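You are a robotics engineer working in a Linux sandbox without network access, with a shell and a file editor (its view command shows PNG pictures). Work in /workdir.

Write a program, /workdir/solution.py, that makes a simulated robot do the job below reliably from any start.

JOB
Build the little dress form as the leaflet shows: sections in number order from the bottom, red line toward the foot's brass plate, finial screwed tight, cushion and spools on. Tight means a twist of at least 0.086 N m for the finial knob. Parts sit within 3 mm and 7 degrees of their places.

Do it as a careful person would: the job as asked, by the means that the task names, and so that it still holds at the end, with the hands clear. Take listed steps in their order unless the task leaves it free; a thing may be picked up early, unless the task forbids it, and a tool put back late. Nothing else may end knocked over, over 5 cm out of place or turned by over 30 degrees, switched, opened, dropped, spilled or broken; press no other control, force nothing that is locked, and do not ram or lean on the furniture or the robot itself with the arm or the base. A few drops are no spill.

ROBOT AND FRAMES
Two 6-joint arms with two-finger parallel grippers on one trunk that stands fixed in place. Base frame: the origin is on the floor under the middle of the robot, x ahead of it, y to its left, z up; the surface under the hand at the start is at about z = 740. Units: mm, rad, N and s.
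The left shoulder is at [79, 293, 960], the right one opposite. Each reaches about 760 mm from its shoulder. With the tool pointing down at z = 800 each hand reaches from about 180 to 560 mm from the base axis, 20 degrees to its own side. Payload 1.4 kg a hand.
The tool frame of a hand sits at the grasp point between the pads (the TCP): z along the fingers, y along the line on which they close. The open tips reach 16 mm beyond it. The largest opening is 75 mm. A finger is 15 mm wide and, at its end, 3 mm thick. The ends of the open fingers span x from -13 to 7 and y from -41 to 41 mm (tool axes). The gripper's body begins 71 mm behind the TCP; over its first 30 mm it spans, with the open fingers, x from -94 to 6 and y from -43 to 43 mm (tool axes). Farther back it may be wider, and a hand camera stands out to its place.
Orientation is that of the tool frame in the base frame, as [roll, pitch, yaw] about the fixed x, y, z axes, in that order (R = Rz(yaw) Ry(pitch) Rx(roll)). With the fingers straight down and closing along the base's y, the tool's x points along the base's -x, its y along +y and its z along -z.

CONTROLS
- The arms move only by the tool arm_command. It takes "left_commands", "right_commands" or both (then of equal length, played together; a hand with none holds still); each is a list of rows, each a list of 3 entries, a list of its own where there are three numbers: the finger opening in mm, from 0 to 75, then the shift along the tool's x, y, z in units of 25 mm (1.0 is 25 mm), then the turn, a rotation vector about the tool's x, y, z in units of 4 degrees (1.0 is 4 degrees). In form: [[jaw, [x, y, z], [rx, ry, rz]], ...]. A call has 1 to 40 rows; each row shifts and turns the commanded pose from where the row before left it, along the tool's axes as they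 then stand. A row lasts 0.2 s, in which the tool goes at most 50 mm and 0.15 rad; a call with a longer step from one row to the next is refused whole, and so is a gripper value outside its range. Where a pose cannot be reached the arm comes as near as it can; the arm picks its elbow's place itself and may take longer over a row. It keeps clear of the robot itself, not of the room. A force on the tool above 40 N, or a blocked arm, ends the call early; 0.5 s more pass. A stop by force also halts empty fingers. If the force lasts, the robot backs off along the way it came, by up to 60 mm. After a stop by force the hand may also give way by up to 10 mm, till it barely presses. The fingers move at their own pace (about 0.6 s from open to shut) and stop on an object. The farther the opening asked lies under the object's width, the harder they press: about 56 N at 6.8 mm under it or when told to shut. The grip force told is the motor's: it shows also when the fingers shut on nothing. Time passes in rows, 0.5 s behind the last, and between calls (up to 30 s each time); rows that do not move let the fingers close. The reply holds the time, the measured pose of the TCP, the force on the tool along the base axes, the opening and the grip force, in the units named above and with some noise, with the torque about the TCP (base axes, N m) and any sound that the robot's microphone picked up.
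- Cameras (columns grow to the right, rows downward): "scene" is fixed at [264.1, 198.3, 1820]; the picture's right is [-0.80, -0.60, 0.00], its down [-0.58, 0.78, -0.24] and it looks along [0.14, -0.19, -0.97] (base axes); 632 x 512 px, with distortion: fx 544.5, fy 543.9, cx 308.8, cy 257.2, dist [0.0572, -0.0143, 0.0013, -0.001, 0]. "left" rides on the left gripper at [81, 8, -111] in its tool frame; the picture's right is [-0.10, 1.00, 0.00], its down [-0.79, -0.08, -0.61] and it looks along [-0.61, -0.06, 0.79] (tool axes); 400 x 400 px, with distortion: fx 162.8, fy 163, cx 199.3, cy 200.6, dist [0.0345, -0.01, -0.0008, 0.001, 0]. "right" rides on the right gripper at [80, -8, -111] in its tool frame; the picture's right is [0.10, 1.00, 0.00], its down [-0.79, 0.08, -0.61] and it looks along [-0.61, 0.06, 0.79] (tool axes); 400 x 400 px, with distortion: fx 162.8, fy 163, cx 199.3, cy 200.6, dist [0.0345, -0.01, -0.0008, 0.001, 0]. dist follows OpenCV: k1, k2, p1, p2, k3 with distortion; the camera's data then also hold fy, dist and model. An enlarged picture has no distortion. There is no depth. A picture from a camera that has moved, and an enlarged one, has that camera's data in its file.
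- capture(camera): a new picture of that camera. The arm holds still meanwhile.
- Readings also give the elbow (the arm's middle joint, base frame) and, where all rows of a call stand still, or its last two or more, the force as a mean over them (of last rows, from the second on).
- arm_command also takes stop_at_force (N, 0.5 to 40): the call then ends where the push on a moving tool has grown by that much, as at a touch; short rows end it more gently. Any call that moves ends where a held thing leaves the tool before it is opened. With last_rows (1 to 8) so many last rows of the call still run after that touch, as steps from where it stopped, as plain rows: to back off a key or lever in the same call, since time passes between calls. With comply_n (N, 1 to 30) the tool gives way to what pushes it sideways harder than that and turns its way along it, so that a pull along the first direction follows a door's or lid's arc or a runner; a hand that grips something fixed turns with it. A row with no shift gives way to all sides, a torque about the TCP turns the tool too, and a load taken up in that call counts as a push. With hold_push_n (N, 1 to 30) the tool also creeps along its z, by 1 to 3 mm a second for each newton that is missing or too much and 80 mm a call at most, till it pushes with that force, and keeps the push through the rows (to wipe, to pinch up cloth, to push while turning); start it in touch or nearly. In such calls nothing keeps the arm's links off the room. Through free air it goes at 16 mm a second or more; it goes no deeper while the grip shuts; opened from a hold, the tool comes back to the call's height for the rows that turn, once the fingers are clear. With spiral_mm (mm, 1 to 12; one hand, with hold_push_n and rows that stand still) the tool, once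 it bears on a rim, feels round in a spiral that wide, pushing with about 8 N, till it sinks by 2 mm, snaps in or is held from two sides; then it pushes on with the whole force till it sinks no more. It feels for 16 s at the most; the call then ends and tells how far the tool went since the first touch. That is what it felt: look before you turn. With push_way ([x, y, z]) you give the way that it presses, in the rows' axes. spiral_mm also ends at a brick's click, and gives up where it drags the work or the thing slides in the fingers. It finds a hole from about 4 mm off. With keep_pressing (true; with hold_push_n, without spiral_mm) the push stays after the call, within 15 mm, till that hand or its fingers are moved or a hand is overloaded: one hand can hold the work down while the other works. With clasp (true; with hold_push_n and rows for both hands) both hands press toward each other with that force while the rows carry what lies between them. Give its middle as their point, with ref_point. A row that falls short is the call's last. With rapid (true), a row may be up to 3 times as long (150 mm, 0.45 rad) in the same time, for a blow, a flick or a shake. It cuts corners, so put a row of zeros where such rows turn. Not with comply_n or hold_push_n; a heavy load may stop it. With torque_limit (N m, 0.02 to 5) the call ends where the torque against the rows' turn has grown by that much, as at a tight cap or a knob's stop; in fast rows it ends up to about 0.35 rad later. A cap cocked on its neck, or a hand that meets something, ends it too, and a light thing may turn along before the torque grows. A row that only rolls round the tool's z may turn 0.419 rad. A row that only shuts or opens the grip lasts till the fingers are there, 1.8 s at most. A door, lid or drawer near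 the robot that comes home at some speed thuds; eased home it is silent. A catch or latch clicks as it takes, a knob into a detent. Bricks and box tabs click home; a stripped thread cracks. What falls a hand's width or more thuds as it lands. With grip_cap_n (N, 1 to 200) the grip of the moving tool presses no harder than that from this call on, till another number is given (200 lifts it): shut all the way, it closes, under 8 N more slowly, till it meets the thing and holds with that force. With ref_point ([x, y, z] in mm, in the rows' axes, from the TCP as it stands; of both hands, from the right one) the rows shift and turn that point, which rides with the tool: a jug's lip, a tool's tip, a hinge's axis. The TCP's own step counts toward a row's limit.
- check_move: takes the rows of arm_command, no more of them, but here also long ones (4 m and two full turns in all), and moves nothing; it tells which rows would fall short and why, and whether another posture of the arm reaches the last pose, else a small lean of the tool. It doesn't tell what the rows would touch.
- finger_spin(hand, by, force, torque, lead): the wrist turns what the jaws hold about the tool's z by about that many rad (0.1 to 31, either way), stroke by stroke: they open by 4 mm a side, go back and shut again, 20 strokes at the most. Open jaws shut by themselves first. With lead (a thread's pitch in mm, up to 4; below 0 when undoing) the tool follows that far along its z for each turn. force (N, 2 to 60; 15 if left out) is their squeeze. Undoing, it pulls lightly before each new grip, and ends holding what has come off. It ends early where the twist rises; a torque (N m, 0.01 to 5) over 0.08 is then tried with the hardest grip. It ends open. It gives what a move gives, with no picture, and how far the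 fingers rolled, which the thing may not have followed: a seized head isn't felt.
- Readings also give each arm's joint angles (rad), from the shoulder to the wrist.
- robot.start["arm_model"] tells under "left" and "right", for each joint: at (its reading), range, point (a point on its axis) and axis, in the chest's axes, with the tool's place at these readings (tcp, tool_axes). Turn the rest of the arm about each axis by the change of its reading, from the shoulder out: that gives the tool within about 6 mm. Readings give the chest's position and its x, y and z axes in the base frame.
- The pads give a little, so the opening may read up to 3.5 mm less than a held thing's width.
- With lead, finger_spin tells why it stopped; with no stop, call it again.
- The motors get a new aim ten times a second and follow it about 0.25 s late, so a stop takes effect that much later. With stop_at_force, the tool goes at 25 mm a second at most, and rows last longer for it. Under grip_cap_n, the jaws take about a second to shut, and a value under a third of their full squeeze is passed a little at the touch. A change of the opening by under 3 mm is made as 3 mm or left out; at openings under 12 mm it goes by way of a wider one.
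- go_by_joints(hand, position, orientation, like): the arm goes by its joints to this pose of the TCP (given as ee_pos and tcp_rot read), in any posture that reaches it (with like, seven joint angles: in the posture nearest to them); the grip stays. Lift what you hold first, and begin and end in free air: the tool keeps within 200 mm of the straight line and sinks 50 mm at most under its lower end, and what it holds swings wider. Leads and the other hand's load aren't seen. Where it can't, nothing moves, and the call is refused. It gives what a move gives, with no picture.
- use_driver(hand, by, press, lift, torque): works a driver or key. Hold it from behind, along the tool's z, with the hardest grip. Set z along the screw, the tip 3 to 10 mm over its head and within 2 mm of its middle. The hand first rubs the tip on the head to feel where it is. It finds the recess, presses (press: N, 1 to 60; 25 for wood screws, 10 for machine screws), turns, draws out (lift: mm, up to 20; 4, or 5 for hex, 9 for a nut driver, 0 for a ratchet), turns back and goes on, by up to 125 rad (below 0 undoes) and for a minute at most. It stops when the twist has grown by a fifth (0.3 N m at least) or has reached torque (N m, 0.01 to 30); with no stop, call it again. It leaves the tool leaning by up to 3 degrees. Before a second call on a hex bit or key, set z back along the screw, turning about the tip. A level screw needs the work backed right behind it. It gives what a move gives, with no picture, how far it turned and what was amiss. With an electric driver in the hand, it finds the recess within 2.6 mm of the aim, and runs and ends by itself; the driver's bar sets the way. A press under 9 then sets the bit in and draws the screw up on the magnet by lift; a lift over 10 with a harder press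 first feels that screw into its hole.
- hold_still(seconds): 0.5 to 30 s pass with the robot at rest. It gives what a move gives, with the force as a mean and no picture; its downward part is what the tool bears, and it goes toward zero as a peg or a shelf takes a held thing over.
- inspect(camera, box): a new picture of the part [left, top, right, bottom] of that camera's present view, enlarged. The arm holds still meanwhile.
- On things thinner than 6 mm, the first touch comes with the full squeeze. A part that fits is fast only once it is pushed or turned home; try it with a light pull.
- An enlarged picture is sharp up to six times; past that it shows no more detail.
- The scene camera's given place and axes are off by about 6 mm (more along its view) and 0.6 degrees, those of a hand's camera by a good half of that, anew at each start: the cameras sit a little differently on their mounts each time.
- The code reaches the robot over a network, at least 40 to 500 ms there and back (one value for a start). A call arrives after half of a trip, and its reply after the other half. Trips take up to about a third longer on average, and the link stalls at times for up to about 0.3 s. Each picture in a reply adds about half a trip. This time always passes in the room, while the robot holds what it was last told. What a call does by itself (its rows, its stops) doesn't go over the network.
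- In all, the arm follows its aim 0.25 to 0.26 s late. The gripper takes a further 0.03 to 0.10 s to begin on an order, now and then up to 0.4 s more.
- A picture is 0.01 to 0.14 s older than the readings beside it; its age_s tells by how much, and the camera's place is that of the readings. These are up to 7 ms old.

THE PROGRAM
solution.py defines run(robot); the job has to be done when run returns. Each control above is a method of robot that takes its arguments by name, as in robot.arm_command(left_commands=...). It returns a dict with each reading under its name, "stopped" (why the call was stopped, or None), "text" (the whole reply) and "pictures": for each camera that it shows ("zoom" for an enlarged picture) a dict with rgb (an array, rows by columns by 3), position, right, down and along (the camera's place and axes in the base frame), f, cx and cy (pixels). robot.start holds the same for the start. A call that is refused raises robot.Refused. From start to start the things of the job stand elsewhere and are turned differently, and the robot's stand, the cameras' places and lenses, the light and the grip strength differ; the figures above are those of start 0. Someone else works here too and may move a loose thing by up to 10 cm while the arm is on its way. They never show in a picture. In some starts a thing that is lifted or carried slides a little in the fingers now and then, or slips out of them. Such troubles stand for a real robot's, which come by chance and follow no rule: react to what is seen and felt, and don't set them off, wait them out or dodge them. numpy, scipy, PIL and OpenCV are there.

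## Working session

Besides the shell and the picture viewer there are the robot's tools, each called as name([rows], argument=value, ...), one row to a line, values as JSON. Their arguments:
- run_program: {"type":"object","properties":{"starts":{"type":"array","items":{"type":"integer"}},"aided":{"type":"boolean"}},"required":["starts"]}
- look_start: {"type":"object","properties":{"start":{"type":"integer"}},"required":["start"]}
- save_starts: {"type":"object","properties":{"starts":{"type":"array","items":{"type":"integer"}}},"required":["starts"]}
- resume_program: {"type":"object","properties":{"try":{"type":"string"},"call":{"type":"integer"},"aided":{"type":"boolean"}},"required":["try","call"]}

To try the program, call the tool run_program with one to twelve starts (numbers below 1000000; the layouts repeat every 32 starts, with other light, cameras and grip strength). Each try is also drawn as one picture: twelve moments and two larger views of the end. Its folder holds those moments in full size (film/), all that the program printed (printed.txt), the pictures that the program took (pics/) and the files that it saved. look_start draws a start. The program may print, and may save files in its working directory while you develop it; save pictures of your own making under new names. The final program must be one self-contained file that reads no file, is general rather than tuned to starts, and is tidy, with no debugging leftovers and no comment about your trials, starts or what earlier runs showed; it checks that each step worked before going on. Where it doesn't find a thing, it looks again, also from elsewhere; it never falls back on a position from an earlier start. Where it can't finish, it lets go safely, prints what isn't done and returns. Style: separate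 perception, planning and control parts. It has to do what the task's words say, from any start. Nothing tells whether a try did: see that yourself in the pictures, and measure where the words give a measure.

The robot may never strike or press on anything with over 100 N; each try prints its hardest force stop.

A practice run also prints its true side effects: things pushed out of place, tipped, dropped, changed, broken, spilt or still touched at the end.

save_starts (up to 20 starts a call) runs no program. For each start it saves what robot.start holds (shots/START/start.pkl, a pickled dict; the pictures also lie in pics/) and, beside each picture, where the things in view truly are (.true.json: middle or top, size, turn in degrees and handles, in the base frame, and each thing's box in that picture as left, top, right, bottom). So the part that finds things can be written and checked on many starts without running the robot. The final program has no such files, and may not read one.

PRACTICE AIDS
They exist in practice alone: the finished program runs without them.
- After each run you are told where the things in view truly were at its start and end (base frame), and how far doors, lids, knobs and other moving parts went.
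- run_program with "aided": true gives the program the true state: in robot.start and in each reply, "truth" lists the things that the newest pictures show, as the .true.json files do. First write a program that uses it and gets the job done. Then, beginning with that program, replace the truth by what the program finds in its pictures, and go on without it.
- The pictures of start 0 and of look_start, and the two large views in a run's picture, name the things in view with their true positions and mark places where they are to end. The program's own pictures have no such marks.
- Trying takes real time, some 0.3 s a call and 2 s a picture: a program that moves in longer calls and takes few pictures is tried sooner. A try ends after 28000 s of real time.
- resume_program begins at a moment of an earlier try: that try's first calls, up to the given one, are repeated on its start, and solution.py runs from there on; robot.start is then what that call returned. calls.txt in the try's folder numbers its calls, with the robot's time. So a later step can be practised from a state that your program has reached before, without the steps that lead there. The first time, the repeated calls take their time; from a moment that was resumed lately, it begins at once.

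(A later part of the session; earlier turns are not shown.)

```bash
cd /workdir && cat src/i_building.py src/j_job.py
```

```text
from h_handling import *

# ======================================================================================================
# Skills: fitting parts and tightening the finial
# ======================================================================================================

# How far a part on the form may shift and turn between two looks.
ON_FORM = np.array([0.7, 0.7, 0.3, 0.006, 0.006, 0.01])
# How hard a part is pressed home.
PUSH = 3.0
# How high the finial stands over its seat when its thread begins to take.
THREAD = 6.0
# Turning the finial twists the form: first by the play of its joints, then like a spring of about 0.6 N m a rad.
PLAY_TWIST, TIGHT_TWIST, MOST_TWIST = 0.27, 0.5, 0.57
# What the wrist must feel beyond the free running of the finial, in N m: well over the 0.086 that count as tight.
TIGHT_TORQUE = 0.12
# Swings of the form's top that leave each joint in the middle of its play.
SWAYS = (0.22, -0.18, 0.14, -0.1, 0.06, -0.03, 0.0)


def support_of(name):
    return "foot" if name in ORDER[1:5] else "shoulder" if name == "finial" else ORDER[ORDER.index(name) - 1]


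class Building(Handling):
    """Puts held parts on the form by sight, and works the finial."""

    def seat_of(self, name):
        """The pose in which a part sits on the one under it; of alike ones, that nearest to its present turn."""
        under = support_of(name)
        seat = self.belief.where(under) @ inv(PLACES[under][0]) @ PLACES[name][0]
        step = 1e-3 if name in ROUND else math.pi / 2 if name == "pole" else math.tau
        if under == "pole":
            quarters = round(heading(inv(seat) @ self.belief.where("foot")) / (math.pi / 2))
            seat = seat @ pose(rz(quarters * math.pi / 2))
        return seat @ pose(rz(step * round(heading(inv(seat) @ self.belief.where(name)) / step)))

    def offset(self, name):
        """The twist from a part's seat to where it is."""
        return twist(inv(self.seat_of(name)) @ self.belief.where(name))

    def over_seat(self, name, height, turn=0.0):
        """The tool pose that holds a part at a height over its seat."""
        return self.seat_of(name) @ pose(rz(turn), UP * height) @ inv(self.belief.poses[name])

    def watch(self, side, name, spread=ON_FORM / 2, both=False):
        """Measures a part and, if it shows, the one under it, which may have moved by a spread."""
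        eye, under = self.eyes[side], support_of(name)
        points = [carry(T, SHAPES[name].vertices) for T in (self.belief.where(name), self.seat_of(name))]
        if under != "foot":
            vertices = SHAPES[under].vertices
            points.append(carry(self.belief.where(under), vertices[vertices[:, 2] > SHAPES[under].height - 48]))
        view = eye.zoom(np.vstack(points), 25 if under == "foot" else 8)
        if not any(eye.measure(view, name, 0.4, IN_HAND * scale) for scale in (0.33, 1, 3, 7)):
            raise Setback(f"the {name} doesn't show where it should")
        if not any(eye.measure(view, under, 0.4, spread * scale) for scale in ((1, 3, 8) if both else (1,))) and both:
            raise Setback(f"the {under} doesn't show where it should")

    def align(self, side, name, height):
        """Brings a held part to a height right over its seat."""
        for _ in range(4):
            self.arms[side].ease(self.over_seat(name, height))
            self.watch(side, name)
            note("align", self.offset(name) * [1, 1, 1, 57, 57, 57])
            if norm(self.offset(name)[:2]) < 1.1:
                break

    def lower(self, side, name, floor):
        """Wiggles a part in at its entry, and on down to a height over its seat."""
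        arm, entry = self.arms[side], PLACES[name][1]
        height, stuck = self.offset(name)[2], 0
        while height > floor + 0.8 and stuck < 2:
            aim = floor - 0.5 if height < entry - 5 else max(entry - 2.5, floor - 0.5)
            heights = np.linspace(height, aim, int(abs(height - aim) / 2.2) + 2)[1:]
            arm.wiggle([self.over_seat(name, h) for h in heights], PUSH)
            stuck += self.offset(name)[2] > height - 1.5
            height = self.offset(name)[2]
            note("down", aim, self.offset(name)[:3], "force", arm.force)
        arm.relax()

    def fit(self, move):
        """Puts the held part on the form. The finial is only started on its thread."""
        name, side = move.name, move.side
        arm, belief, entry = self.arms[side], self.belief, PLACES[name][1]
        floor = THREAD * (name == "finial")
        self.hover(side, move.target @ inv(belief.poses[name]), entry + 26, entry + 18, entry + 12)
        self.check_load(side)
        self.watch(side, name, ON_FORM * 2, both=True)
        for _ in range(3):
            self.align(side, name, entry + 6)
            self.lower(side, name, floor)
            if name == "finial":
                arm.trace([self.over_seat(name, floor - 2, -0.1 * (k + 1)) for k in range(10)])
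            self.watch(side, name)
            note("seated", self.offset(name) * [1, 1, 1, 57, 57, 57])
            if self.offset(name)[2] < max(entry - 4, floor + 0.8):
                break
            if name == "finial":
                arm.trace([self.over_seat(name, entry + 2, 0.1 * (k + 1)) for k in range(10)])
            arm.glide(self.over_seat(name, entry + 8), 25)
        else:
            raise Setback(f"the {name} won't go on")
        seat = self.seat_of(name) @ shift(0, 0, floor)
        self.let_go(side)
        belief.put(name, seat, ON_FORM * 2)
        self.rise(side, 28)
        if not self.seated(side, name):
            raise Setback(f"the {name} doesn't sit right")

    def seated(self, side, name):
        self.watch(side, name)
        offset = self.offset(name) - [0, 0, THREAD * (name == "finial"), 0, 0, 0]
        note("left", offset * [1, 1, 1, 57, 57, 57])
        return norm(offset[:2]) < 2.5 and abs(offset[2]) < 2.0 and norm(offset[3:]) < 0.1

    def lose(self, name):
        """A part that slips out right over its seat may well have dropped onto it."""
        if self.built and support_of(name) in self.built and norm(self.offset(name)[:2]) < 6:
            self.belief.put(name, self.seat_of(name) @ shift(0, 0, 2), IN_HAND * 2)
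        else:
            self.belief.forget(name)

    def form_twist(self, side):
        """Looks at the top of the form; gives how far it is twisted clockwise against the foot."""
        self.belief.loosen("finial", ON_FORM)
        self.watch(side, "finial", np.array([0.8, 0.8, 0.3, 0.004, 0.004, 0.08]), both=True)
        turned = -heading(inv(self.belief.where("foot")) @ self.belief.where("shoulder"))
        note("twist", math.degrees(turned), "height", self.offset("finial")[2], self.arms[side].force, float(self.arms[side].torque[2]))
        return turned

    def round_finial(self, strokes, azimuth):
        """The pose of a hand that is to grip the finial from an azimuth."""
        return pose(rz(azimuth), self.belief.where("finial")[:3, 3]) @ strokes.grasp.hand

    def come_to_finial(self):
        """Brings an open hand round the finial; gives the strokes that it can make there."""
        plans = [self.planner.plan_strokes(side) for side in sorted(SIDES, key=lambda side: side != self.busy)]
        strokes = next((plan for plan in plans if plan), None)
        if strokes is None:
            raise Setback("no hand can turn the finial")
        side, middle = strokes.side, (strokes.first + strokes.last) / 2
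        self.arms[side].jaw = strokes.grasp.opening
        self.hover(side, self.round_finial(strokes, middle), 28, 20, 10)
        self.form_twist(side)
        self.arms[side].glide(self.round_finial(strokes, middle))
        return strokes, middle

    def grip_finial(self, strokes, now, azimuth):
        """Swings the open hand round the finial to an azimuth and grips. Gives its pose against the form's axis."""
        side, arm = strokes.side, self.arms[strokes.side]
        if abs(azimuth - now) > 0.01:
            arm.trace([self.round_finial(strokes, a) for a in np.linspace(now, azimuth, 13)[1:]], 200)
        for _ in range(3):
            self.form_twist(side)
            T = self.round_finial(strokes, azimuth)
            note("knob", arm.miss(T))
            if norm(arm.miss(T) / [2.5, 2.5, 1.5]) < 1:
                break
            arm.ease(T)
        hand = inv(pose(rz(azimuth), self.belief.where("finial")[:3, 3])) @ self.belief.hand(side)
        hand[1, 3] = 0
        arm.shut(FULL_GRIP)
        if abs(arm.gap - strokes.grasp.width + 1) > 3:
            raise Setback("the fingers didn't close on the finial")
        return hand

    def turn_finial(self, side, hand, start, end, share):
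        """Carries the gripped finial round the form's axis between two azimuths; gives the form's twist.

        The top of the form is expected to turn along by a share of that.
        """
        centre = [*self.belief.where("foot")[:2, 3], self.belief.where("finial")[2, 3] - 0.3]
        azimuths = np.linspace(start, end, int(abs(end - start) / 0.1) + 2)[1:]
        self.arms[side].trace([pose(rz(azimuth), centre) @ hand for azimuth in azimuths], torque_limit=0.3)
        self.belief.poses["shoulder"] = self.belief.poses["shoulder"] @ pose(rz(share * (end - start)))
        return self.form_twist(side)

    def stroke(self, strokes, hand, step, running):
        """Turns the gripped finial in steps till the stroke ends or it is tight, then lets the form unwind.

        Gives the hand's azimuth and whether the finial is tight. Adds to the torques felt while it runs free.
        """
        side, azimuth, turned, tight = strokes.side, strokes.first, 0.0, False
        while azimuth > strokes.last + 0.01 and not tight:
            loaded = turned > PLAY_TWIST + 0.04
            start, azimuth = azimuth, max(azimuth - (0.12 if loaded else step), strokes.last)
            turned = self.turn_finial(side, hand, start, azimuth, 0.4 * loaded)
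            torque = self.arms[side].torque[2]
            if turned < PLAY_TWIST + 0.04:
                running.append(torque)
            tight = turned > (TIGHT_TWIST if torque - np.median(running or [0.05]) > TIGHT_TORQUE else MOST_TWIST)
        if turned > PLAY_TWIST + 0.04:
            note("LOADED", math.degrees(turned), float(torque), float(np.median(running or [0.05])), tight)
            start, azimuth = azimuth, min(azimuth + turned - PLAY_TWIST, strokes.first)
            self.turn_finial(side, hand, start, azimuth, 1.0)
        return azimuth, tight

    def tighten(self):
        """Screws the finial down stroke by stroke, with care in the first strokes and near its seat."""
        strokes, azimuth = self.come_to_finial()
        side, heights, running, tight = strokes.side, [], [], False
        while not tight:
            hand = self.grip_finial(strokes, azimuth, strokes.first)
            heights.append(self.offset("finial")[2])
            if len(heights) > 10 and heights[-11] - heights[-1] < 0.5:
                raise Setback("the finial doesn't go down")
            step = 0.2 if heights[-1] < 0.45 else 0.45 if len(heights) < 2 or heights[-1] < 0.9 else math.pi
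            azimuth, tight = self.stroke(strokes, hand, step, running)
            self.arms[side].open(strokes.grasp.opening)
        self.form_twist(side)
        self.rise(side, 28)
        if self.offset("finial")[2] > 1.5:
            raise Setback("the finial jams above its seat")

    def straighten(self):
        """Sways the form by its tight finial less and less, till its top is in line with the foot."""
        strokes, azimuth = self.come_to_finial()
        side, hand = strokes.side, self.grip_finial(strokes, azimuth, azimuth)
        turned = self.form_twist(side)
        for count, wanted in enumerate(SWAYS + (0.0,) * 3):
            if count < len(SWAYS) or abs(turned) > 0.025:
                start, azimuth = azimuth, float(np.clip(azimuth + turned + wanted, strokes.last, strokes.first))
                turned = self.turn_finial(side, hand, start, azimuth, 1.0)
        self.arms[side].open(strokes.grasp.opening)
        self.rise(side, 28)
        return strokes

    def review(self, strokes):
        """Looks over the whole form from a step back; gives each part's twist from its place on the foot."""
        side, belief, eye = strokes.side, self.belief, self.eyes[strokes.side]
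        middle = (strokes.first + strokes.last) / 2
        self.hover(side, shift(*rz(middle) @ [-70, 0, 0]) @ self.round_finial(strokes, middle), 0, -20)
        for name in ORDER[ORDER.index("hem board"):ORDER.index("shoulder")]:
            belief.put(name, belief.where("foot") @ PLACES[name][0], np.array([1.2, 1.2, 0.3, 0.004, 0.004, 0.07]))
        offsets = {}
        for names in (ORDER[:5], ORDER[5:]):
            view = eye.zoom(np.vstack([carry(belief.where(name), SHAPES[name].vertices) for name in names]), 8)
            for name in names:
                if eye.measure(view, name, 0.35, ON_FORM):
                    offsets[name] = twist(inv(belief.where("foot") @ PLACES[name][0]) @ belief.where(name))
                    note("review", name, offsets[name] * [1, 1, 1, 57, 57, 57])
        return offsets
from i_building import *

# ======================================================================================================
# The job
# ======================================================================================================

MOST_TRIES = 8


class Job(Building):
    """Decides from the state of the work what comes next, and tries again after a setback."""

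    def __init__(self, robot):
        super().__init__(robot)
        self.handy, self.tight, self.straight = set(), False, False
        self.tries, self.moves = collections.Counter(), collections.defaultdict(list)

    def plan(self, name, way, ghosts=(), away_from=None):
        return self.planner.plan(name, way, ghosts, self.moves[name], away_from)

    def begin(self, move):
        """Should the move fail, its grasp is less likely to be chosen again."""
        self.moves[move.name].append(move)
        self.approach(move)

    def shift_part(self, move, sliding=False):
        self.begin(move)
        if sliding:
            self.slide(move)
        else:
            self.pick(move)
            self.set_down(move.side, move.target)
        self.moves[move.name].clear()

    def stage(self, name):
        """Stands a part on a handier spot of the table, or else moves a neighbour that hems it in."""
        parts = [name] + [other for other in self.planner.neighbours(name) if other not in self.built]
        for part, way in itertools.product(parts, ("lift", "slide")):
            move = self.plan(part, way, away_from=None if part == name else name)
            if move:
                return self.shift_part(move, way == "slide")
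        raise Setback(f"no hand can take the {name}")

    def place_foot(self, name):
        """Stands the foot where both hands reach the top of the form, with its plate toward the robot if that works."""
        move = self.plan(name, "fit")
        if move is None:
            return self.stage(name)
        self.shift_part(move)
        if math.sin(heading(move.target)) < 0 or self.tries["place_foot", name] > 1:
            self.built.append(name)

    def make_handy(self, name):
        """Sees to it that a part can be taken for building once the form has grown to its place."""
        if self.tries["make_handy", name] > 3 or self.plan(name, "fit", ORDER[1:ORDER.index(name)]):
            self.handy.add(name)
        else:
            self.stage(name)

    def add(self, name):
        move = self.plan(name, "fit")
        if move is None:
            return self.stage(name)
        self.begin(move)
        if not (self.belief.on_foot(name) and self.seated(move.side, name)):
            self.pick(move)
            self.fit(move)
        self.built.append(name)

    def find(self, name):
        self.search()

    def fasten(self, name):
        self.tighten()
        self.tight = True

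    def finish(self, name):
        offsets = self.review(self.straighten())
        turns = [abs(offset[5]) for part, offset in offsets.items() if part in SECTIONS + ["hem board", "shoulder"]]
        if len(turns) < 5 or max(turns) > 0.09:
            raise Setback("the form isn't seen to be straight")
        self.straight = True

    def next_step(self):
        """The next thing to do and the part that it is about, or None when all is done."""
        left = [name for name in ORDER if name not in self.built]
        missing = [name for name in left if name not in self.belief.poses]
        if missing:
            return self.find, missing[0]
        fallen = [name for name in left if self.belief.fallen(name)]
        if fallen:
            return self.stage, fallen[0]
        if "foot" in left:
            blocking = [name for name in left[1:] if self.planner.in_the_way(name)]
            return (self.stage, blocking[0]) if blocking else (self.place_foot, "foot")
        self.planner.site = self.belief.where("foot").copy()
        awkward = [name for name in left if name not in self.handy]
        if awkward:
            return self.make_handy, min(awkward, key=lambda name: self.belief.where(name)[0, 3])
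        if left:
            return self.add, left[0]
        if not self.tight:
            return self.fasten, "finial"
        return None if self.straight else (self.finish, "finial")

    def attempt(self, action, *arguments):
        try:
            action(*arguments)
        except Setback as setback:
            print("Setback:", setback)
            note("SETBACK", str(setback))
            return False
        return True

    def work(self):
        while step := self.next_step():
            key = step[0].__name__, step[1]
            self.tries[key] += 1
            note("=====", *key)
            if self.tries[key] > MOST_TRIES:
                break
            if not self.attempt(*step) and not any(self.attempt(self.recover) for _ in range(4)):
                break
        if self.busy and self.load(self.busy):
            self.attempt(self.unload, self.busy)

    def report(self):
        left = [name for name in ORDER if name not in self.built]
        undone = (f"not on the form: {', '.join(left)}" if left else "the finial isn't tight" if not self.tight
                  else None if self.straight else "the form isn't seen to be straight")
        print(f"Not finished: {undone}." if undone else "The dress form is built and its finial is tight.")


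def run(robot):
    job = Job(robot)
    if job.attempt(job.survey):
        job.work()
        job.attempt(job.park)
    job.report()
```

```bash
cd /workdir && cat src/z_dev.py tmp/build.py tmp/main_all.py tmp/replay.py tmp/ctx.py tmp/ov.py tmp/last.py tmp/stats.py; python3 tmp/stats.py 027 | tail -40
```

```text
from j_job import *
import os, pickle, time, traceback, glob
np.set_printoptions(precision=1, suppress=True, linewidth=200)
class Dev:
    """recording wrapper (development only)"""
    def __init__(s, robot):
        s.robot = robot; s.start = robot.start; s.Refused = robot.Refused; s.log = []; s.n = 0; s.pic = 0; s.truth = {}; s.t = 0
        s.keep(robot.start, 'start', {})
        s.resumed = robot.start.get('time', 1) > 0.5
        if s.resumed: s.start = pickle.load(open('/workdir/shots/0/start.pkl', 'rb'))
    def keep(s, r, name, k):
        if 'time' in r: s.t = r['time']
        if r.get('truth'):
            sp = 0
            for t in r['truth']:
                key = t['name']
                if 'spool' in key: key += str(sp); sp += 1
                s.truth[key] = t
            s.last_truth = r['truth']
        r = dict(r)
        if r.get('pictures'): r['pictures'] = {c: {**p, 'rgb': None} for c, p in r['pictures'].items()}
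        s.log.append((name, k, r))
    def __getattr__(s, name):
        if name.startswith('__'): raise AttributeError(name)
        def call(**k):
            r = getattr(s.robot, name)(**k); s.n += 1
            if r.get('pictures'): s.pic += 1
            s.keep(r, name, k)
            if r.get('stopped'): note('STOPPED', name, r['stopped'])
            if 'sound' in r.get('text', '').lower() or 'heard' in r.get('text', '').lower(): note('TEXT', r['text'][:900])
            return r
        return call
DEV = {}
def _fmt(w):
    if isinstance(w, Sighting): return 'q=%.2f n=%.0f px=%.2f' % (w.quality, w.support, w.pixel)
    if isinstance(w, float): return '%.2f' % w
    if isinstance(w, list) and w and isinstance(w[0], tuple) and len(w[0]) == 4: return ' | '.join('%s %.2f r%.2f' % (f[1], f[0], f[3]) for f in w[:4])
    return str(w)
def _note(*words):
    r = DEV['robot']
    extra = ''
    if str(words[0]) in ('measure', 'fingers'): extra = ' chi=%.0f' % getattr(DEV['job'].belief, 'surprise', -1)
    print('[c%d p%d t%.0f]' % (r.n, r.pic, r.t), *[_fmt(w) for w in words], extra, file=DEV['out'], flush=True)
    sg = [w for w in words if isinstance(w, Sighting)] + [w[0][2] for w in words if isinstance(w, list) and w and isinstance(w[0], tuple) and len(w[0]) == 4]
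    if sg and hasattr(sg[0], 'outline'):
        o = sg[0].outline; e = o.errors(sg[0].pose)[0]
        DEV.setdefault('marks', []).append((r.pic, words[0], str(words[1])[:12], o.view.project(carry(sg[0].pose, o.points)).astype(np.float16), e.astype(np.float16), o.strength.astype(np.float16)))
def _install():
    import sys
    for m in list(sys.modules.values()):
        if getattr(m, '__file__', '') and '/workdir/src/' in (m.__file__ or '') and hasattr(m, 'note'): m.note = _note
    globals()['note'] = _note
TRUE = {'iron foot': 'foot', 'pin cushion ring': 'cushion', 'turned pole': 'pole', 'hem board': 'hem board', 'hem section': 'section 1', 'hip section': 'section 2', 'seat section': 'section 3', 'belly section': 'section 4', 'waist section': 'section 5', 'rib section': 'section 6', 'bust section': 'section 7', 'shoulder section': 'shoulder', 'neck piece': 'neck', 'finial knob': 'finial'}
def compare(job, truth):
    sp = ['blue spool', 'yellow spool']; rows = []
    for t in truth:
        n = TRUE.get(t['name']) or (sp.pop(0) if 'spool' in t['name'] else None)
        if n is None: continue
        if n not in job.belief.poses: note('MISSING', n, t['centre']); continue
        V = SHAPES[n].vertices; T = job.belief.where(n); c = carry(T, (V.min(0) + V.max(0)) / 2)
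        dy = 0 if n in ROUND else np.degrees(wrap(heading(T) - np.radians(t['yaw'])))
        if n == 'pole': dy = (dy + 45) % 90 - 45
        rows.append((n, c, c - t['centre'], dy))
    if len(rows) > 3:
        A = np.vstack([[[1, 0, -c[1]], [0, 1, c[0]]] for n, c, d, y in rows]); b = np.concatenate([d[:2] for n, c, d, y in rows]); w = np.ones(len(b))
        for _ in range(10): x = np.linalg.lstsq(A * w[:, None], b * w, rcond=None)[0]; w = 1 / np.sqrt(1 + (b - A @ x) ** 2)
        res = (b - A @ x).reshape(-1, 2)
        note('COMPARE gauge', x * [1, 1, 1e3], 'worst %.1f mm' % abs(res).max(), 'yaw %.1f' % max(abs(r[3]) for r in rows), [(r[0], e.round(1).tolist(), round(r[3], 1)) for r, e in zip(rows, res) if abs(e).max() > 1.5 or abs(r[3]) > 3].__repr__())
def run(robot):
    r = Dev(robot); DEV.update(robot=r, out=open(os.environ.get('DEVLOG', 'log.txt'), 'w')); _install(); t0 = time.process_time()
    try:
        job = DEV['job'] = Job(r)
        dev_main(job, r)
    except Exception:
        print(traceback.format_exc().strip().splitlines()[-1]); note('CRASH', traceback.format_exc())
    finally:
        note('cpu', time.process_time() - t0)
        if not os.environ.get('DEVLOG'): pickle.dump(r.log, open('log.pkl', 'wb'))
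        pickle.dump(DEV.get('marks', []), open(os.environ.get('DEVLOG', 'log.txt')[:-4] + '_marks.pkl', 'wb'))
def attach(job, r):
    for o in [job, *job.arms.values(), *job.eyes.values()]: o.robot = r
def save(job, r, tag, index):
    attach(job, None); recs = {s: e.records for s, e in job.eyes.items()}
    for e in job.eyes.values(): e.records = []
    try:
        state = dict(index=index, belief=job.belief.__dict__, arms={s: a.__dict__.copy() for s, a in job.arms.items()}, eyes={s: dict(felts=e.felts, wide=View(e.wide.image[:1, :1], e.wide.focal, e.wide.centre, e.wide.lens).__dict__) for s, e in job.eyes.items()},
                     planner={k: v for k, v in job.planner.__dict__.items() if k != 'belief'}, job={k: v for k, v in job.__dict__.items() if k not in ('belief', 'arms', 'eyes', 'planner', 'robot', 'moves')})
        state['moves'] = {n: [(m.name, m.side, tuple(m.grasp), m.target) for m in v] for n, v in job.moves.items()}
        for a in state['arms'].values(): a.pop('belief'); a.pop('robot')
        pickle.dump(state, open('ck_%04d_%s.pkl' % (r.n, tag.replace(' ', '')), 'wb'))
    finally:
        attach(job, r)
        for s, e in job.eyes.items(): e.records = recs[s]
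def restore(job, f):
    st = pickle.load(open(f, 'rb')); job.belief.__dict__.update(st['belief']); job.__dict__.update(st['job'])
    for s in SIDES: job.arms[s].__dict__.update(st['arms'][s]); job.eyes[s].__dict__.update(st['eyes'][s]); w = st['eyes'][s]['wide']; job.eyes[s].wide = View(np.zeros((400, 400, 3), np.float32), w['focal'], w['centre'], w['lens'])
    for n, v in st.get('moves', {}).items(): job.moves[n] = [Move(a, b, Grasp(*g), t) for a, b, g, t in v]
    job.planner = Planner.__new__(Planner); job.planner.__dict__.update(st['planner']); job.planner.belief = job.belief
    return st['index']
def tell(r):
    d = {t['name'][:6]: t for t in getattr(r, 'last_truth', [])}
    s = 'TRUTH ' + ' '.join('%s' % int(d[n]['yaw']) if n in d else '.' for n in ['iron f','turned','hem bo','hem se','hip se','seat s','belly ','waist ','rib se','bust s','should','neck p','finial'])
    if 'finial' in d and 'should' in d: s += ' rel %d ' % ((d['finial']['yaw'] - d['should']['yaw'] + 180) % 360 - 180)
    return s + [[int(v) for v in d[n]['centre']] for n in ('iron f', 'should', 'finial') if n in d].__repr__()
def run_all(job, r):
    def checkpointed():
        step = Job.next_step(job)
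        if step and (step[0].__name__ != 'make_handy' or not job.handy):
            del job.next_step, job.form_twist
            save(job, r, step[0].__name__ + '_' + step[1], 0)
            job.next_step, job.form_twist = checkpointed, twisted
        return step
    def twisted(side):
        t = Job.form_twist(job, side)
        if r.truth: note(tell(r))
        return t
    if r.resumed:
        f = open('/workdir/tmp/resume.txt').read().strip(); restore(job, f); r.n = int(f.split('ck_')[1][:4]); note('RESUMED', f); job.tries.clear()
    else:
        job.survey()
        if r.truth: compare(job, list(r.truth.values()))
    job.next_step, job.form_twist = checkpointed, twisted
    job.work(); job.attempt(job.park); job.report(); note('END', job.built[-1:], job.tight, job.straight)
import sys,glob,re
# usage: build.py [dev_main_file]  (no argument: final program)
files=sorted(f for f in glob.glob('/workdir/src/[a-y]_*.py'))
dev=sys.argv[1:] 
parts=[]
for f in files+(['/workdir/src/z_dev.py']+dev if dev else []):
    s=re.sub(r'^from [a-z]_\w+ import \*\n','',open(f).read(),flags=re.M).strip('\n')
    parts.append(s)
s='\n\n\n'.join(parts)+'\n'
if not dev:
    s=s.replace('def note(*words):\n    pass\n\n\n','')
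    s=re.sub(r'^ *note\(.*\n','',s,flags=re.M)
open('/workdir/solution.py','w').write(s)
compile(s,'solution.py','exec'); print(len(s.splitlines()),'lines')
def dev_main(job, r):
    run_all(job, r)
"""offline replay of a recorded try from a checkpoint:  from replay import *; job,r=load('024/10',380,src)"""
import sys,os,glob,pickle,numpy as np,cv2
class Done(BaseException): pass
class Stub:
    class Refused(Exception): pass
    def __init__(s,d,call,stop=10**9):
        s.L=pickle.load(open(d+'/log.pkl','rb')); s.i=call; s.stop=stop
        s.fs=sorted([f for f in glob.glob(d+'/pics/*.png') if not f.split('/')[-1].startswith('000_')],key=lambda f:int(f.split('/')[-1].split('_')[0]))
        s.p=sum(1 for n,k,r in s.L[1:call+1] if r.get('pictures'))
        s.start=pickle.load(open('/workdir/shots/0/start.pkl','rb'))
        for c,p in s.L[0][2]['pictures'].items(): s.start['pictures'][c].update({k:v for k,v in p.items() if k!='rgb'})
        s.start.update({k:v for k,v in s.L[0][2].items() if k!='pictures'})
    def __getattr__(s,name):
        if name.startswith('__'): raise AttributeError(name)
        def call(**k):
            s.i+=1
            if s.i>=len(s.L) or s.i>s.stop: raise Done('end')
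            n,kk,r=s.L[s.i]
            if n!=name: raise Done('diverged at %d: %s vs %s'%(s.i,n,name))
            if r.get('pictures'):
                for c in r['pictures']: r['pictures'][c]['rgb']=cv2.imread(s.fs[s.p])[:,:,::-1].copy()
                s.p+=1
            return r
        return call
def load(run,call,src='/workdir/src',stop=10**9,quiet=False):
    sys.path.insert(0,src)
    import z_dev as Z
    d='/workdir/runs/'+run.replace('/','_start')
    cks=sorted(f for f in glob.glob(d+'/ck_*') if int(f.split('ck_')[1][:4])<=call)
    n=int(cks[-1].split('ck_')[1][:4]) if cks else 0
    stub=Stub(d,n,stop); r=Z.Dev(stub); r.n=n; r.pic=stub.p
    Z.DEV.update(robot=r,out=open('/dev/null','w') if quiet else sys.stdout)
    for m in list(sys.modules.values()):
        if (getattr(m,'__file__','') or '').startswith(src) and hasattr(m,'note'): m.note=Z._note
    job=Z.DEV['job']=Z.Job(r)
    if cks: Z.restore(job,cks[-1])
    return job,r,Z
def go(job,survey=False):
    try:
        if survey: job.survey()
        job.work()
    except Done as e: print('DONE',e)
import sys,re,glob
# ctx.py run/start pattern before after [nth...]
f=glob.glob('/workdir/runs/'+sys.argv[1].replace('/','_start'))[0]+'/log.txt'; L=[l.rstrip() for l in open(f) if 'TRUTH' not in l]
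hits=[i for i,l in enumerate(L) if re.search(sys.argv[2],l)]
for n in map(int,sys.argv[5:] or [0]):
    i=hits[n]
    for l in L[max(0,i-int(sys.argv[3])):i+int(sys.argv[4])+1]: print(re.sub(r' +',' ',l)[:170])
    print('--')
import sys,glob,cv2,pickle,numpy as np
# ov.py run/start:pic[:name] ...  overlay of the fitted outlines (green good, red off, blue weak)
ims=[]
for a in sys.argv[1:]:
    run,i,*nm=a.split(':'); i=int(i)
    d=glob.glob('/workdir/runs/'+run.replace('/','_start'))[0]
    fs=sorted([f for f in glob.glob(d+'/pics/*.png') if not f.split('/')[-1].startswith('000_')],key=lambda f:int(f.split('/')[-1].split('_')[0]))
    im=cv2.imread(fs[i-1]); s=500/im.shape[1]; im=cv2.resize(im,None,fx=s,fy=s,interpolation=cv2.INTER_CUBIC); im=(255*(im/255.)**0.75).astype(np.uint8)
    seen=set()
    for p,kind,name,px,e,st in pickle.load(open(d+'/log_marks.pkl','rb')):
        if p==i and (not nm or nm[0] in name) and name not in seen:
            seen.add(name)
            for (u,v),ee,ss in zip(px.astype(float),e,st): cv2.circle(im,(int((u+.5)*s),int((v+.5)*s)),1,(255,80,0) if ss<.25 else (0,255,0) if abs(ee)<1.4 else (0,0,255),-1)
    cv2.putText(im,'%s p%d'%(run,i),(4,16),0,0.55,(0,255,255),2); ims.append(im[:500,:500])
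cols=min(len(ims),3)
while len(ims)%cols: ims.append(np.zeros_like(ims[0]))
cv2.imwrite('/workdir/tmp/o.png',np.vstack([np.hstack(ims[i:i+cols]) for i in range(0,len(ims),cols)]))
import sys,glob,cv2,numpy as np
# last.py out run:first:count ...   (picture indices as in the log's p-number; negative = from the end)
ims=[]
for a in sys.argv[1:]:
    run,i,n=a.split(':'); i=int(i); n=int(n)
    d=glob.glob('/workdir/runs/'+run.replace('/','_start'))[0]
    fs=sorted([f for f in glob.glob(d+'/pics/*.png') if not f.split('/')[-1].startswith('000_')],key=lambda f:int(f.split('/')[-1].split('_')[0]))
    i=len(fs)+i if i<0 else i-1
    for k in range(i,min(i+n,len(fs))):
        im=cv2.resize(cv2.imread(fs[k]),(380,380),interpolation=cv2.INTER_AREA); im=(255*(im/255.)**0.75).astype(np.uint8); cv2.putText(im,'%s p%d'%(run,k+1),(4,16),0,0.55,(0,255,255),2); ims.append(im)
cols=min(len(ims),4 if len(ims)!=6 else 3)
while len(ims)%cols: ims.append(np.zeros_like(ims[0]))
cv2.imwrite('/workdir/tmp/o.png',np.vstack([np.hstack(ims[i:i+cols]) for i in range(0,len(ims),cols)]))
import sys,re,glob,collections
run=sys.argv[1]
C=collections.defaultdict(list)
for d in sorted(glob.glob('/workdir/runs/%s_start*'%run),key=lambda d:int(d.split('start')[1])):
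    part=None; cnt={}
    for l in open(d+'/log.txt'):
        m=re.search(r'===== (\w+) (.*?) *$',l)
        if m: part=m.group(2) if m.group(1)=='add' else None; 
        if part:
            c=cnt.setdefault(part,[0,0,0])
            if '] CIRCLE' in l or '] STUCK' in l: c[0]+=1
            if '] seated' in l: c[1]+=1
            if '] align' in l: c[2]+=1
    for p,c in cnt.items(): C[p].append('%d/%d/%d'%tuple(c))
for p,v in C.items(): print('%-13s'%p,' '.join('%-7s'%x for x in v))
blue spool    0/1/3   0/1/2   0/1/2   0/1/3   0/1/2   0/1/3   0/1/2   0/1/3   0/1/2   0/1/1   0/1/4   0/1/2  
cushion       0/1/2   0/1/1   0/1/1   0/2/2   0/1/3   0/1/3   0/1/1   0/1/4   0/1/2   0/2/2   0/1/4   0/1/1  
yellow spool  0/1/3   0/1/3   0/1/3   0/1/4   0/1/2   0/1/3   0/1/1   0/1/2   0/1/2   0/1/1   0/1/2   0/1/4  
pole          0/1/2   0/1/4   0/1/1   0/1/1   0/1/1   0/1/1   0/1/1   0/1/1   0/1/2   0/1/2   0/1/1   0/1/1  
hem board     0/1/2   0/1/1   0/1/4   0/1/2   0/1/1   0/1/1   0/1/4   0/1/1   0/1/2   0/1/1   0/1/4   0/1/2  
section 1     0/1/1   0/1/2   0/1/2   0/1/1   0/1/1   0/1/2   0/1/3   0/1/1   0/1/2   0/1/2   0/1/1   0/1/2  
section 2     0/1/1   0/1/2   0/1/2   0/1/4   0/1/1   0/1/3   0/1/2   0/1/1   0/1/2   0/1/3   0/1/1   0/1/2  
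section 3     0/1/2   0/1/1   0/1/1   0/1/2   0/1/2   0/1/2   0/1/2   0/1/1   0/1/2   0/1/2   0/1/2   0/1/1  
section 4     0/1/1   0/1/1   0/1/1   0/1/1   0/1/2   0/1/1   0/1/1   0/1/2   0/1/3   0/1/1   0/1/2   0/1/1  
section 5     0/1/1   0/1/1   0/1/1   0/0/0   0/1/2   0/1/1   0/1/4   0/1/1   0/1/3   0/1/3   0/1/2   0/1/1  
section 6     0/1/2   0/1/1   0/1/2   0/1/3   0/1/1   0/1/1   0/1/2   0/1/1   0/1/1   0/1/2   0/1/1  
section 7     0/1/2   0/1/1   0/1/1   0/1/2   0/1/4   0/1/2   0/1/1   0/1/2   0/1/1   0/1/1   0/1/1  
shoulder      0/1/2   0/1/1   0/1/1   0/1/1   0/1/1   0/1/2   0/1/1   0/1/1   0/1/3   0/1/1   0/1/1  
neck          0/1/2   0/1/1   0/1/2   0/1/4   0/1/2   0/1/2   0/1/1   0/1/2   0/1/2   0/1/4   0/1/2  
finial        0/1/3   0/1/1   0/1/1   0/1/1   0/1/3   0/1/2   0/1/3   0/1/1   0/1/2   0/1/4   0/1/2  
```

```bash
cd /workdir && grep -nE "=====|plan |SETBACK|GONE|slid|COMPARE" runs/027_start35/log.txt | grep -v "lifted" | sed -E 's/ +/ /g' | cut -c1-150 | awk 'NR<=4 || /section 5|SETBACK|GONE/' | head -60; ls runs/027_start35/ck*
```

```text
137:[c110 p64 t113] COMPARE gauge [ 6.8 -0.4 9.6] worst 1.4 mm yaw 3.3 [('pole', [1.4, 0.0], np.float64(-3.3))] 
138:[c110 p64 t113] ===== stage section 2 
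139:[c110 p64 t113] plan section 2 lift left 7.47 0.38 0.00 
159:[c129 p71 t149] ===== stage section 3 
312:[c262 p113 t395] ===== make_handy section 5 
313:[c262 p113 t395] plan section 5 fit None inf None None 
314:[c262 p113 t395] plan section 5 lift right 11.67 1.03 0.00 
318:[c267 p114 t406] SETBACK the section 5 isn't where it was 
319:[c270 p115 t410] ===== find section 5 
324:[c274 p117 t415] ===== make_handy section 5 
325:[c274 p117 t415] plan section 5 fit None inf None None 
326:[c274 p117 t415] plan section 5 lift right 13.68 1.03 0.00 
328:[c278 p119 t420] SETBACK there is no room to take the section 5 
333:[c282 p121 t424] GONE section 5 
334:[c282 p121 t424] ===== find section 5 
339:[c286 p123 t428] ===== make_handy section 5 
340:[c286 p123 t428] plan section 5 fit None inf None None 
341:[c286 p123 t428] plan section 5 lift None inf None None 
342:[c286 p123 t428] plan section 5 slide None inf None None 
343:[c286 p123 t428] SETBACK no hand can take the section 5 
348:[c288 p124 t430] ===== make_handy section 5 
621:[c545 p217 t934] ===== add section 5 
622:[c545 p217 t934] plan section 5 fit None inf None None 
623:[c545 p217 t934] plan section 5 lift right 15.64 1.03 0.00 
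626:[c551 p219 t946] SETBACK there is no room to take the section 5 
631:[c555 p221 t950] GONE section 5 
632:[c555 p221 t950] ===== find section 5 
637:[c562 p224 t958] ===== add section 5 
638:[c562 p224 t958] plan section 5 fit None inf None None 
639:[c562 p224 t958] plan section 5 lift right 17.72 1.03 0.00 
643:[c565 p225 t965] SETBACK the section 5 isn't where it was 
644:[c568 p226 t967] ===== find section 5 
649:[c575 p229 t976] ===== add section 5 
650:[c575 p229 t976] plan section 5 fit None inf None None 
651:[c575 p229 t976] plan section 5 lift None inf None None 
652:[c575 p229 t976] plan section 5 slide None inf None None 
653:[c575 p229 t976] SETBACK no hand can take the section 5 
657:[c577 p230 t977] ===== add section 5 
658:[c577 p230 t977] plan section 5 fit None inf None None 
659:[c577 p230 t977] plan section 5 lift None inf None None 
660:[c577 p230 t977] plan section 5 slide None inf None None 
661:[c577 p230 t977] SETBACK no hand can take the section 5 
665:[c579 p231 t979] ===== add section 5 
666:[c579 p231 t979] plan section 5 fit None inf None None 
667:[c579 p231 t979] plan section 5 lift None inf None None 
668:[c579 p231 t979] plan section 5 slide None inf None None 
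669:[c579 p231 t979] SETBACK no hand can take the section 5 
673:[c581 p232 t980] ===== add section 5 
674:[c581 p232 t980] plan section 5 fit None inf None None 
675:[c581 p232 t980] plan section 5 lift None inf None None 
676:[c581 p232 t980] plan section 5 slide None inf None None 
677:[c581 p232 t980] SETBACK no hand can take the section 5 
681:[c583 p233 t982] ===== add section 5 
682:[c583 p233 t982] plan section 5 fit None inf None None 
683:[c583 p233 t982] plan section 5 lift None inf None None 
684:[c583 p233 t982] plan section 5 slide None inf None None 
685:[c583 p233 t982] SETBACK no hand can take the section 5 
689:[c585 p234 t983] ===== add section 5 
690:[c585 p234 t983] plan section 5 fit None inf None None 
691:[c585 p234 t983] plan section 5 lift None inf None None 
runs/027_start35/ck_0110_stage_section2.pkl
runs/027_start35/ck_0129_stage_section3.pkl
runs/027_start35/ck_0151_place_foot_foot.pkl
runs/027_start35/ck_0177_make_handy_section7.pkl
runs/027_start35/ck_0270_find_section5.pkl
runs/027_start35/ck_0282_find_section5.pkl
runs/027_start35/ck_0288_add_bluespool.pkl
runs/027_start35/ck_0318_add_cushion.pkl
runs/027_start35/ck_0349_add_yellowspool.pkl
runs/027_start35/ck_0381_add_pole.pkl
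runs/027_start35/ck_0407_add_hemboard.pkl
runs/027_start35/ck_0435_add_section1.pkl
runs/027_start35/ck_0461_add_section2.pkl
runs/027_start35/ck_0491_add_section3.pkl
runs/027_start35/ck_0519_add_section4.pkl
runs/027_start35/ck_0545_add_section5.pkl
runs/027_start35/ck_0555_find_section5.pkl
runs/027_start35/ck_0562_add_section5.pkl
runs/027_start35/ck_0568_find_section5.pkl
runs/027_start35/ck_0575_add_section5.pkl
runs/027_start35/ck_0577_add_section5.pkl
runs/027_start35/ck_0579_add_section5.pkl
runs/027_start35/ck_0581_add_section5.pkl
runs/027_start35/ck_0583_add_section5.pkl
runs/027_start35/ck_0585_add_section5.pkl
runs/027_start35/ck_0587_add_section5.pkl
```

```bash
cd /workdir && sed -n '312,350p;621,650p' runs/027_start35/log.txt | sed -E 's/ +/ /g' | cut -c1-170; python3 tmp/ov.py 027/35:114 027/35:115 027/35:117 027/35:118 027/35:120 027/35:121
```

```text
[c262 p113 t395] ===== make_handy section 5 
[c262 p113 t395] plan section 5 fit None inf None None 
[c262 p113 t395] plan section 5 lift right 11.67 1.03 0.00 
[c267 p114 t406] measure section 5 q=0.04 n=14 px=0.23 False 3.46 chi=1
[c267 p114 t406] measure section 5 q=0.97 n=333 px=0.23 False 7.93 chi=93
[c267 p114 t406] measure section 5 q=0.97 n=332 px=0.23 False 17.83 chi=78
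[c267 p114 t406] SETBACK the section 5 isn't where it was 
[c270 p115 t410] ===== find section 5 
[c273 p116 t415] measure blue spool q=0.80 n=63 px=1.34 True 1.57 chi=0
[c273 p116 t415] measure yellow spool q=0.81 n=44 px=1.79 True 0.86 chi=0
[c273 p116 t415] measure finial q=0.74 n=27 px=1.65 True 0.92 chi=3
[c274 p117 t415] identify [ 765. -505. 750.] 31.618977 section 5 1.06 r1.00 | section 5 0.46 r1.00 | section 4 0.35 r0.79 | section 6 0.32 r0.67 
[c274 p117 t415] ===== make_handy section 5 
[c274 p117 t415] plan section 5 fit None inf None None 
[c274 p117 t415] plan section 5 lift right 13.68 1.03 0.00 
[c277 p118 t420] measure section 5 q=0.96 n=374 px=0.23 True 3.42 chi=18
[c278 p119 t420] SETBACK there is no room to take the section 5 
[c281 p120 t424] measure section 5 q=0.09 n=10 px=1.10 False 1.87 chi=18
[c282 p121 t424] measure section 5 q=0.96 n=376 px=0.23 False 4.66 chi=81
[c282 p121 t424] measure section 5 q=0.96 n=375 px=0.23 False 12.93 chi=74
[c282 p121 t424] measure section 5 q=0.96 n=377 px=0.23 False 29.92 chi=56
[c282 p121 t424] GONE section 5 
[c282 p121 t424] ===== find section 5 
[c285 p122 t428] measure blue spool q=0.81 n=63 px=1.36 True 1.49 chi=0
[c285 p122 t428] measure yellow spool q=0.83 n=45 px=1.81 True 0.82 chi=0
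[c285 p122 t428] measure finial q=0.81 n=29 px=1.67 True 0.88 chi=2
[c286 p123 t428] identify [ 757.5 -505. 750. ] 28.70376 section 5 1.08 r1.00 | section 5 0.43 r1.00 | section 6 0.33 r0.64 | section 4 0.32 r0.78 
[c286 p123 t428] ===== make_handy section 5 
[c286 p123 t428] plan section 5 fit None inf None None 
[c286 p123 t428] plan section 5 lift None inf None None 
[c286 p123 t428] plan section 5 slide None inf None None 
[c286 p123 t428] SETBACK no hand can take the section 5 
[c288 p124 t430] measure section 5 q=0.71 n=28 px=2.85 True 0.95 chi=2
[c288 p124 t430] measure blue spool q=0.78 n=61 px=1.36 True 0.59 chi=0
[c288 p124 t430] measure yellow spool q=0.85 n=45 px=1.81 True 0.62 chi=0
[c288 p124 t430] measure finial q=0.77 n=28 px=1.67 True 0.67 chi=2
[c288 p124 t430] ===== make_handy section 5 
[c288 p124 t430] ===== add blue spool 
[c288 p124 t430] plan blue spool fit right 1.75 0.38 0.00 
[c545 p217 t934] ===== add section 5 
[c545 p217 t934] plan section 5 fit None inf None None 
[c545 p217 t934] plan section 5 lift right 15.64 1.03 0.00 
[c550 p218 t946] measure section 5 q=0.97 n=374 px=0.23 False 3.19 chi=41
[c550 p218 t946] measure section 5 q=0.97 n=376 px=0.23 True 7.82 chi=36
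[c551 p219 t946] SETBACK there is no room to take the section 5 
[c554 p220 t950] measure section 5 q=0.12 n=14 px=1.02 False 1.81 chi=36
[c555 p221 t950] measure section 5 q=0.96 n=367 px=0.23 False 4.64 chi=83
[c555 p221 t950] measure section 5 q=0.96 n=367 px=0.23 False 12.92 chi=76
[c555 p221 t950] measure section 5 q=0.96 n=366 px=0.23 False 29.91 chi=56
[c555 p221 t950] GONE section 5 
[c555 p221 t950] ===== find section 5 
[c558 p222 t954] measure finial q=0.88 n=31 px=1.67 True 1.65 chi=2
[c561 p223 t958] measure finial q=0.50 n=13 px=2.13 False 1.54 chi=2
[c561 p223 t958] measure neck q=0.91 n=26 px=2.17 True 1.58 chi=1
[c562 p224 t958] identify [ 770. -505. 750.] 33.5421 section 5 1.08 r1.00 | section 4 0.51 r0.76 | section 5 0.46 r1.00 | section 6 0.34 r0.65 
[c562 p224 t958] ===== add section 5 
[c562 p224 t958] plan section 5 fit None inf None None 
[c562 p224 t958] plan section 5 lift right 17.72 1.03 0.00 
[c565 p225 t965] measure section 5 q=0.03 n=13 px=0.24 False 3.39 chi=1
[c565 p225 t965] measure section 5 q=0.16 n=60 px=0.24 False 7.90 chi=1
[c565 p225 t965] measure section 5 q=0.13 n=48 px=0.24 False 17.81 chi=1
[c565 p225 t965] SETBACK the section 5 isn't where it was 
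[c568 p226 t967] ===== find section 5 
[c571 p227 t972] measure finial q=0.88 n=30 px=1.69 True 1.63 chi=2
[c574 p228 t976] measure finial q=0.74 n=19 px=2.14 True 1.53 chi=3
[c574 p228 t976] measure neck q=0.89 n=25 px=2.18 True 1.06 chi=2
[c575 p229 t976] identify [ 770. -505. 750.] 33.84096 section 5 1.07 r1.00 | section 4 0.52 r0.75 | section 5 0.45 r1.00 | section 6 0.32 r0.61 
[c575 p229 t976] ===== add section 5 
[c575 p229 t976] plan section 5 fit None inf None None 
```

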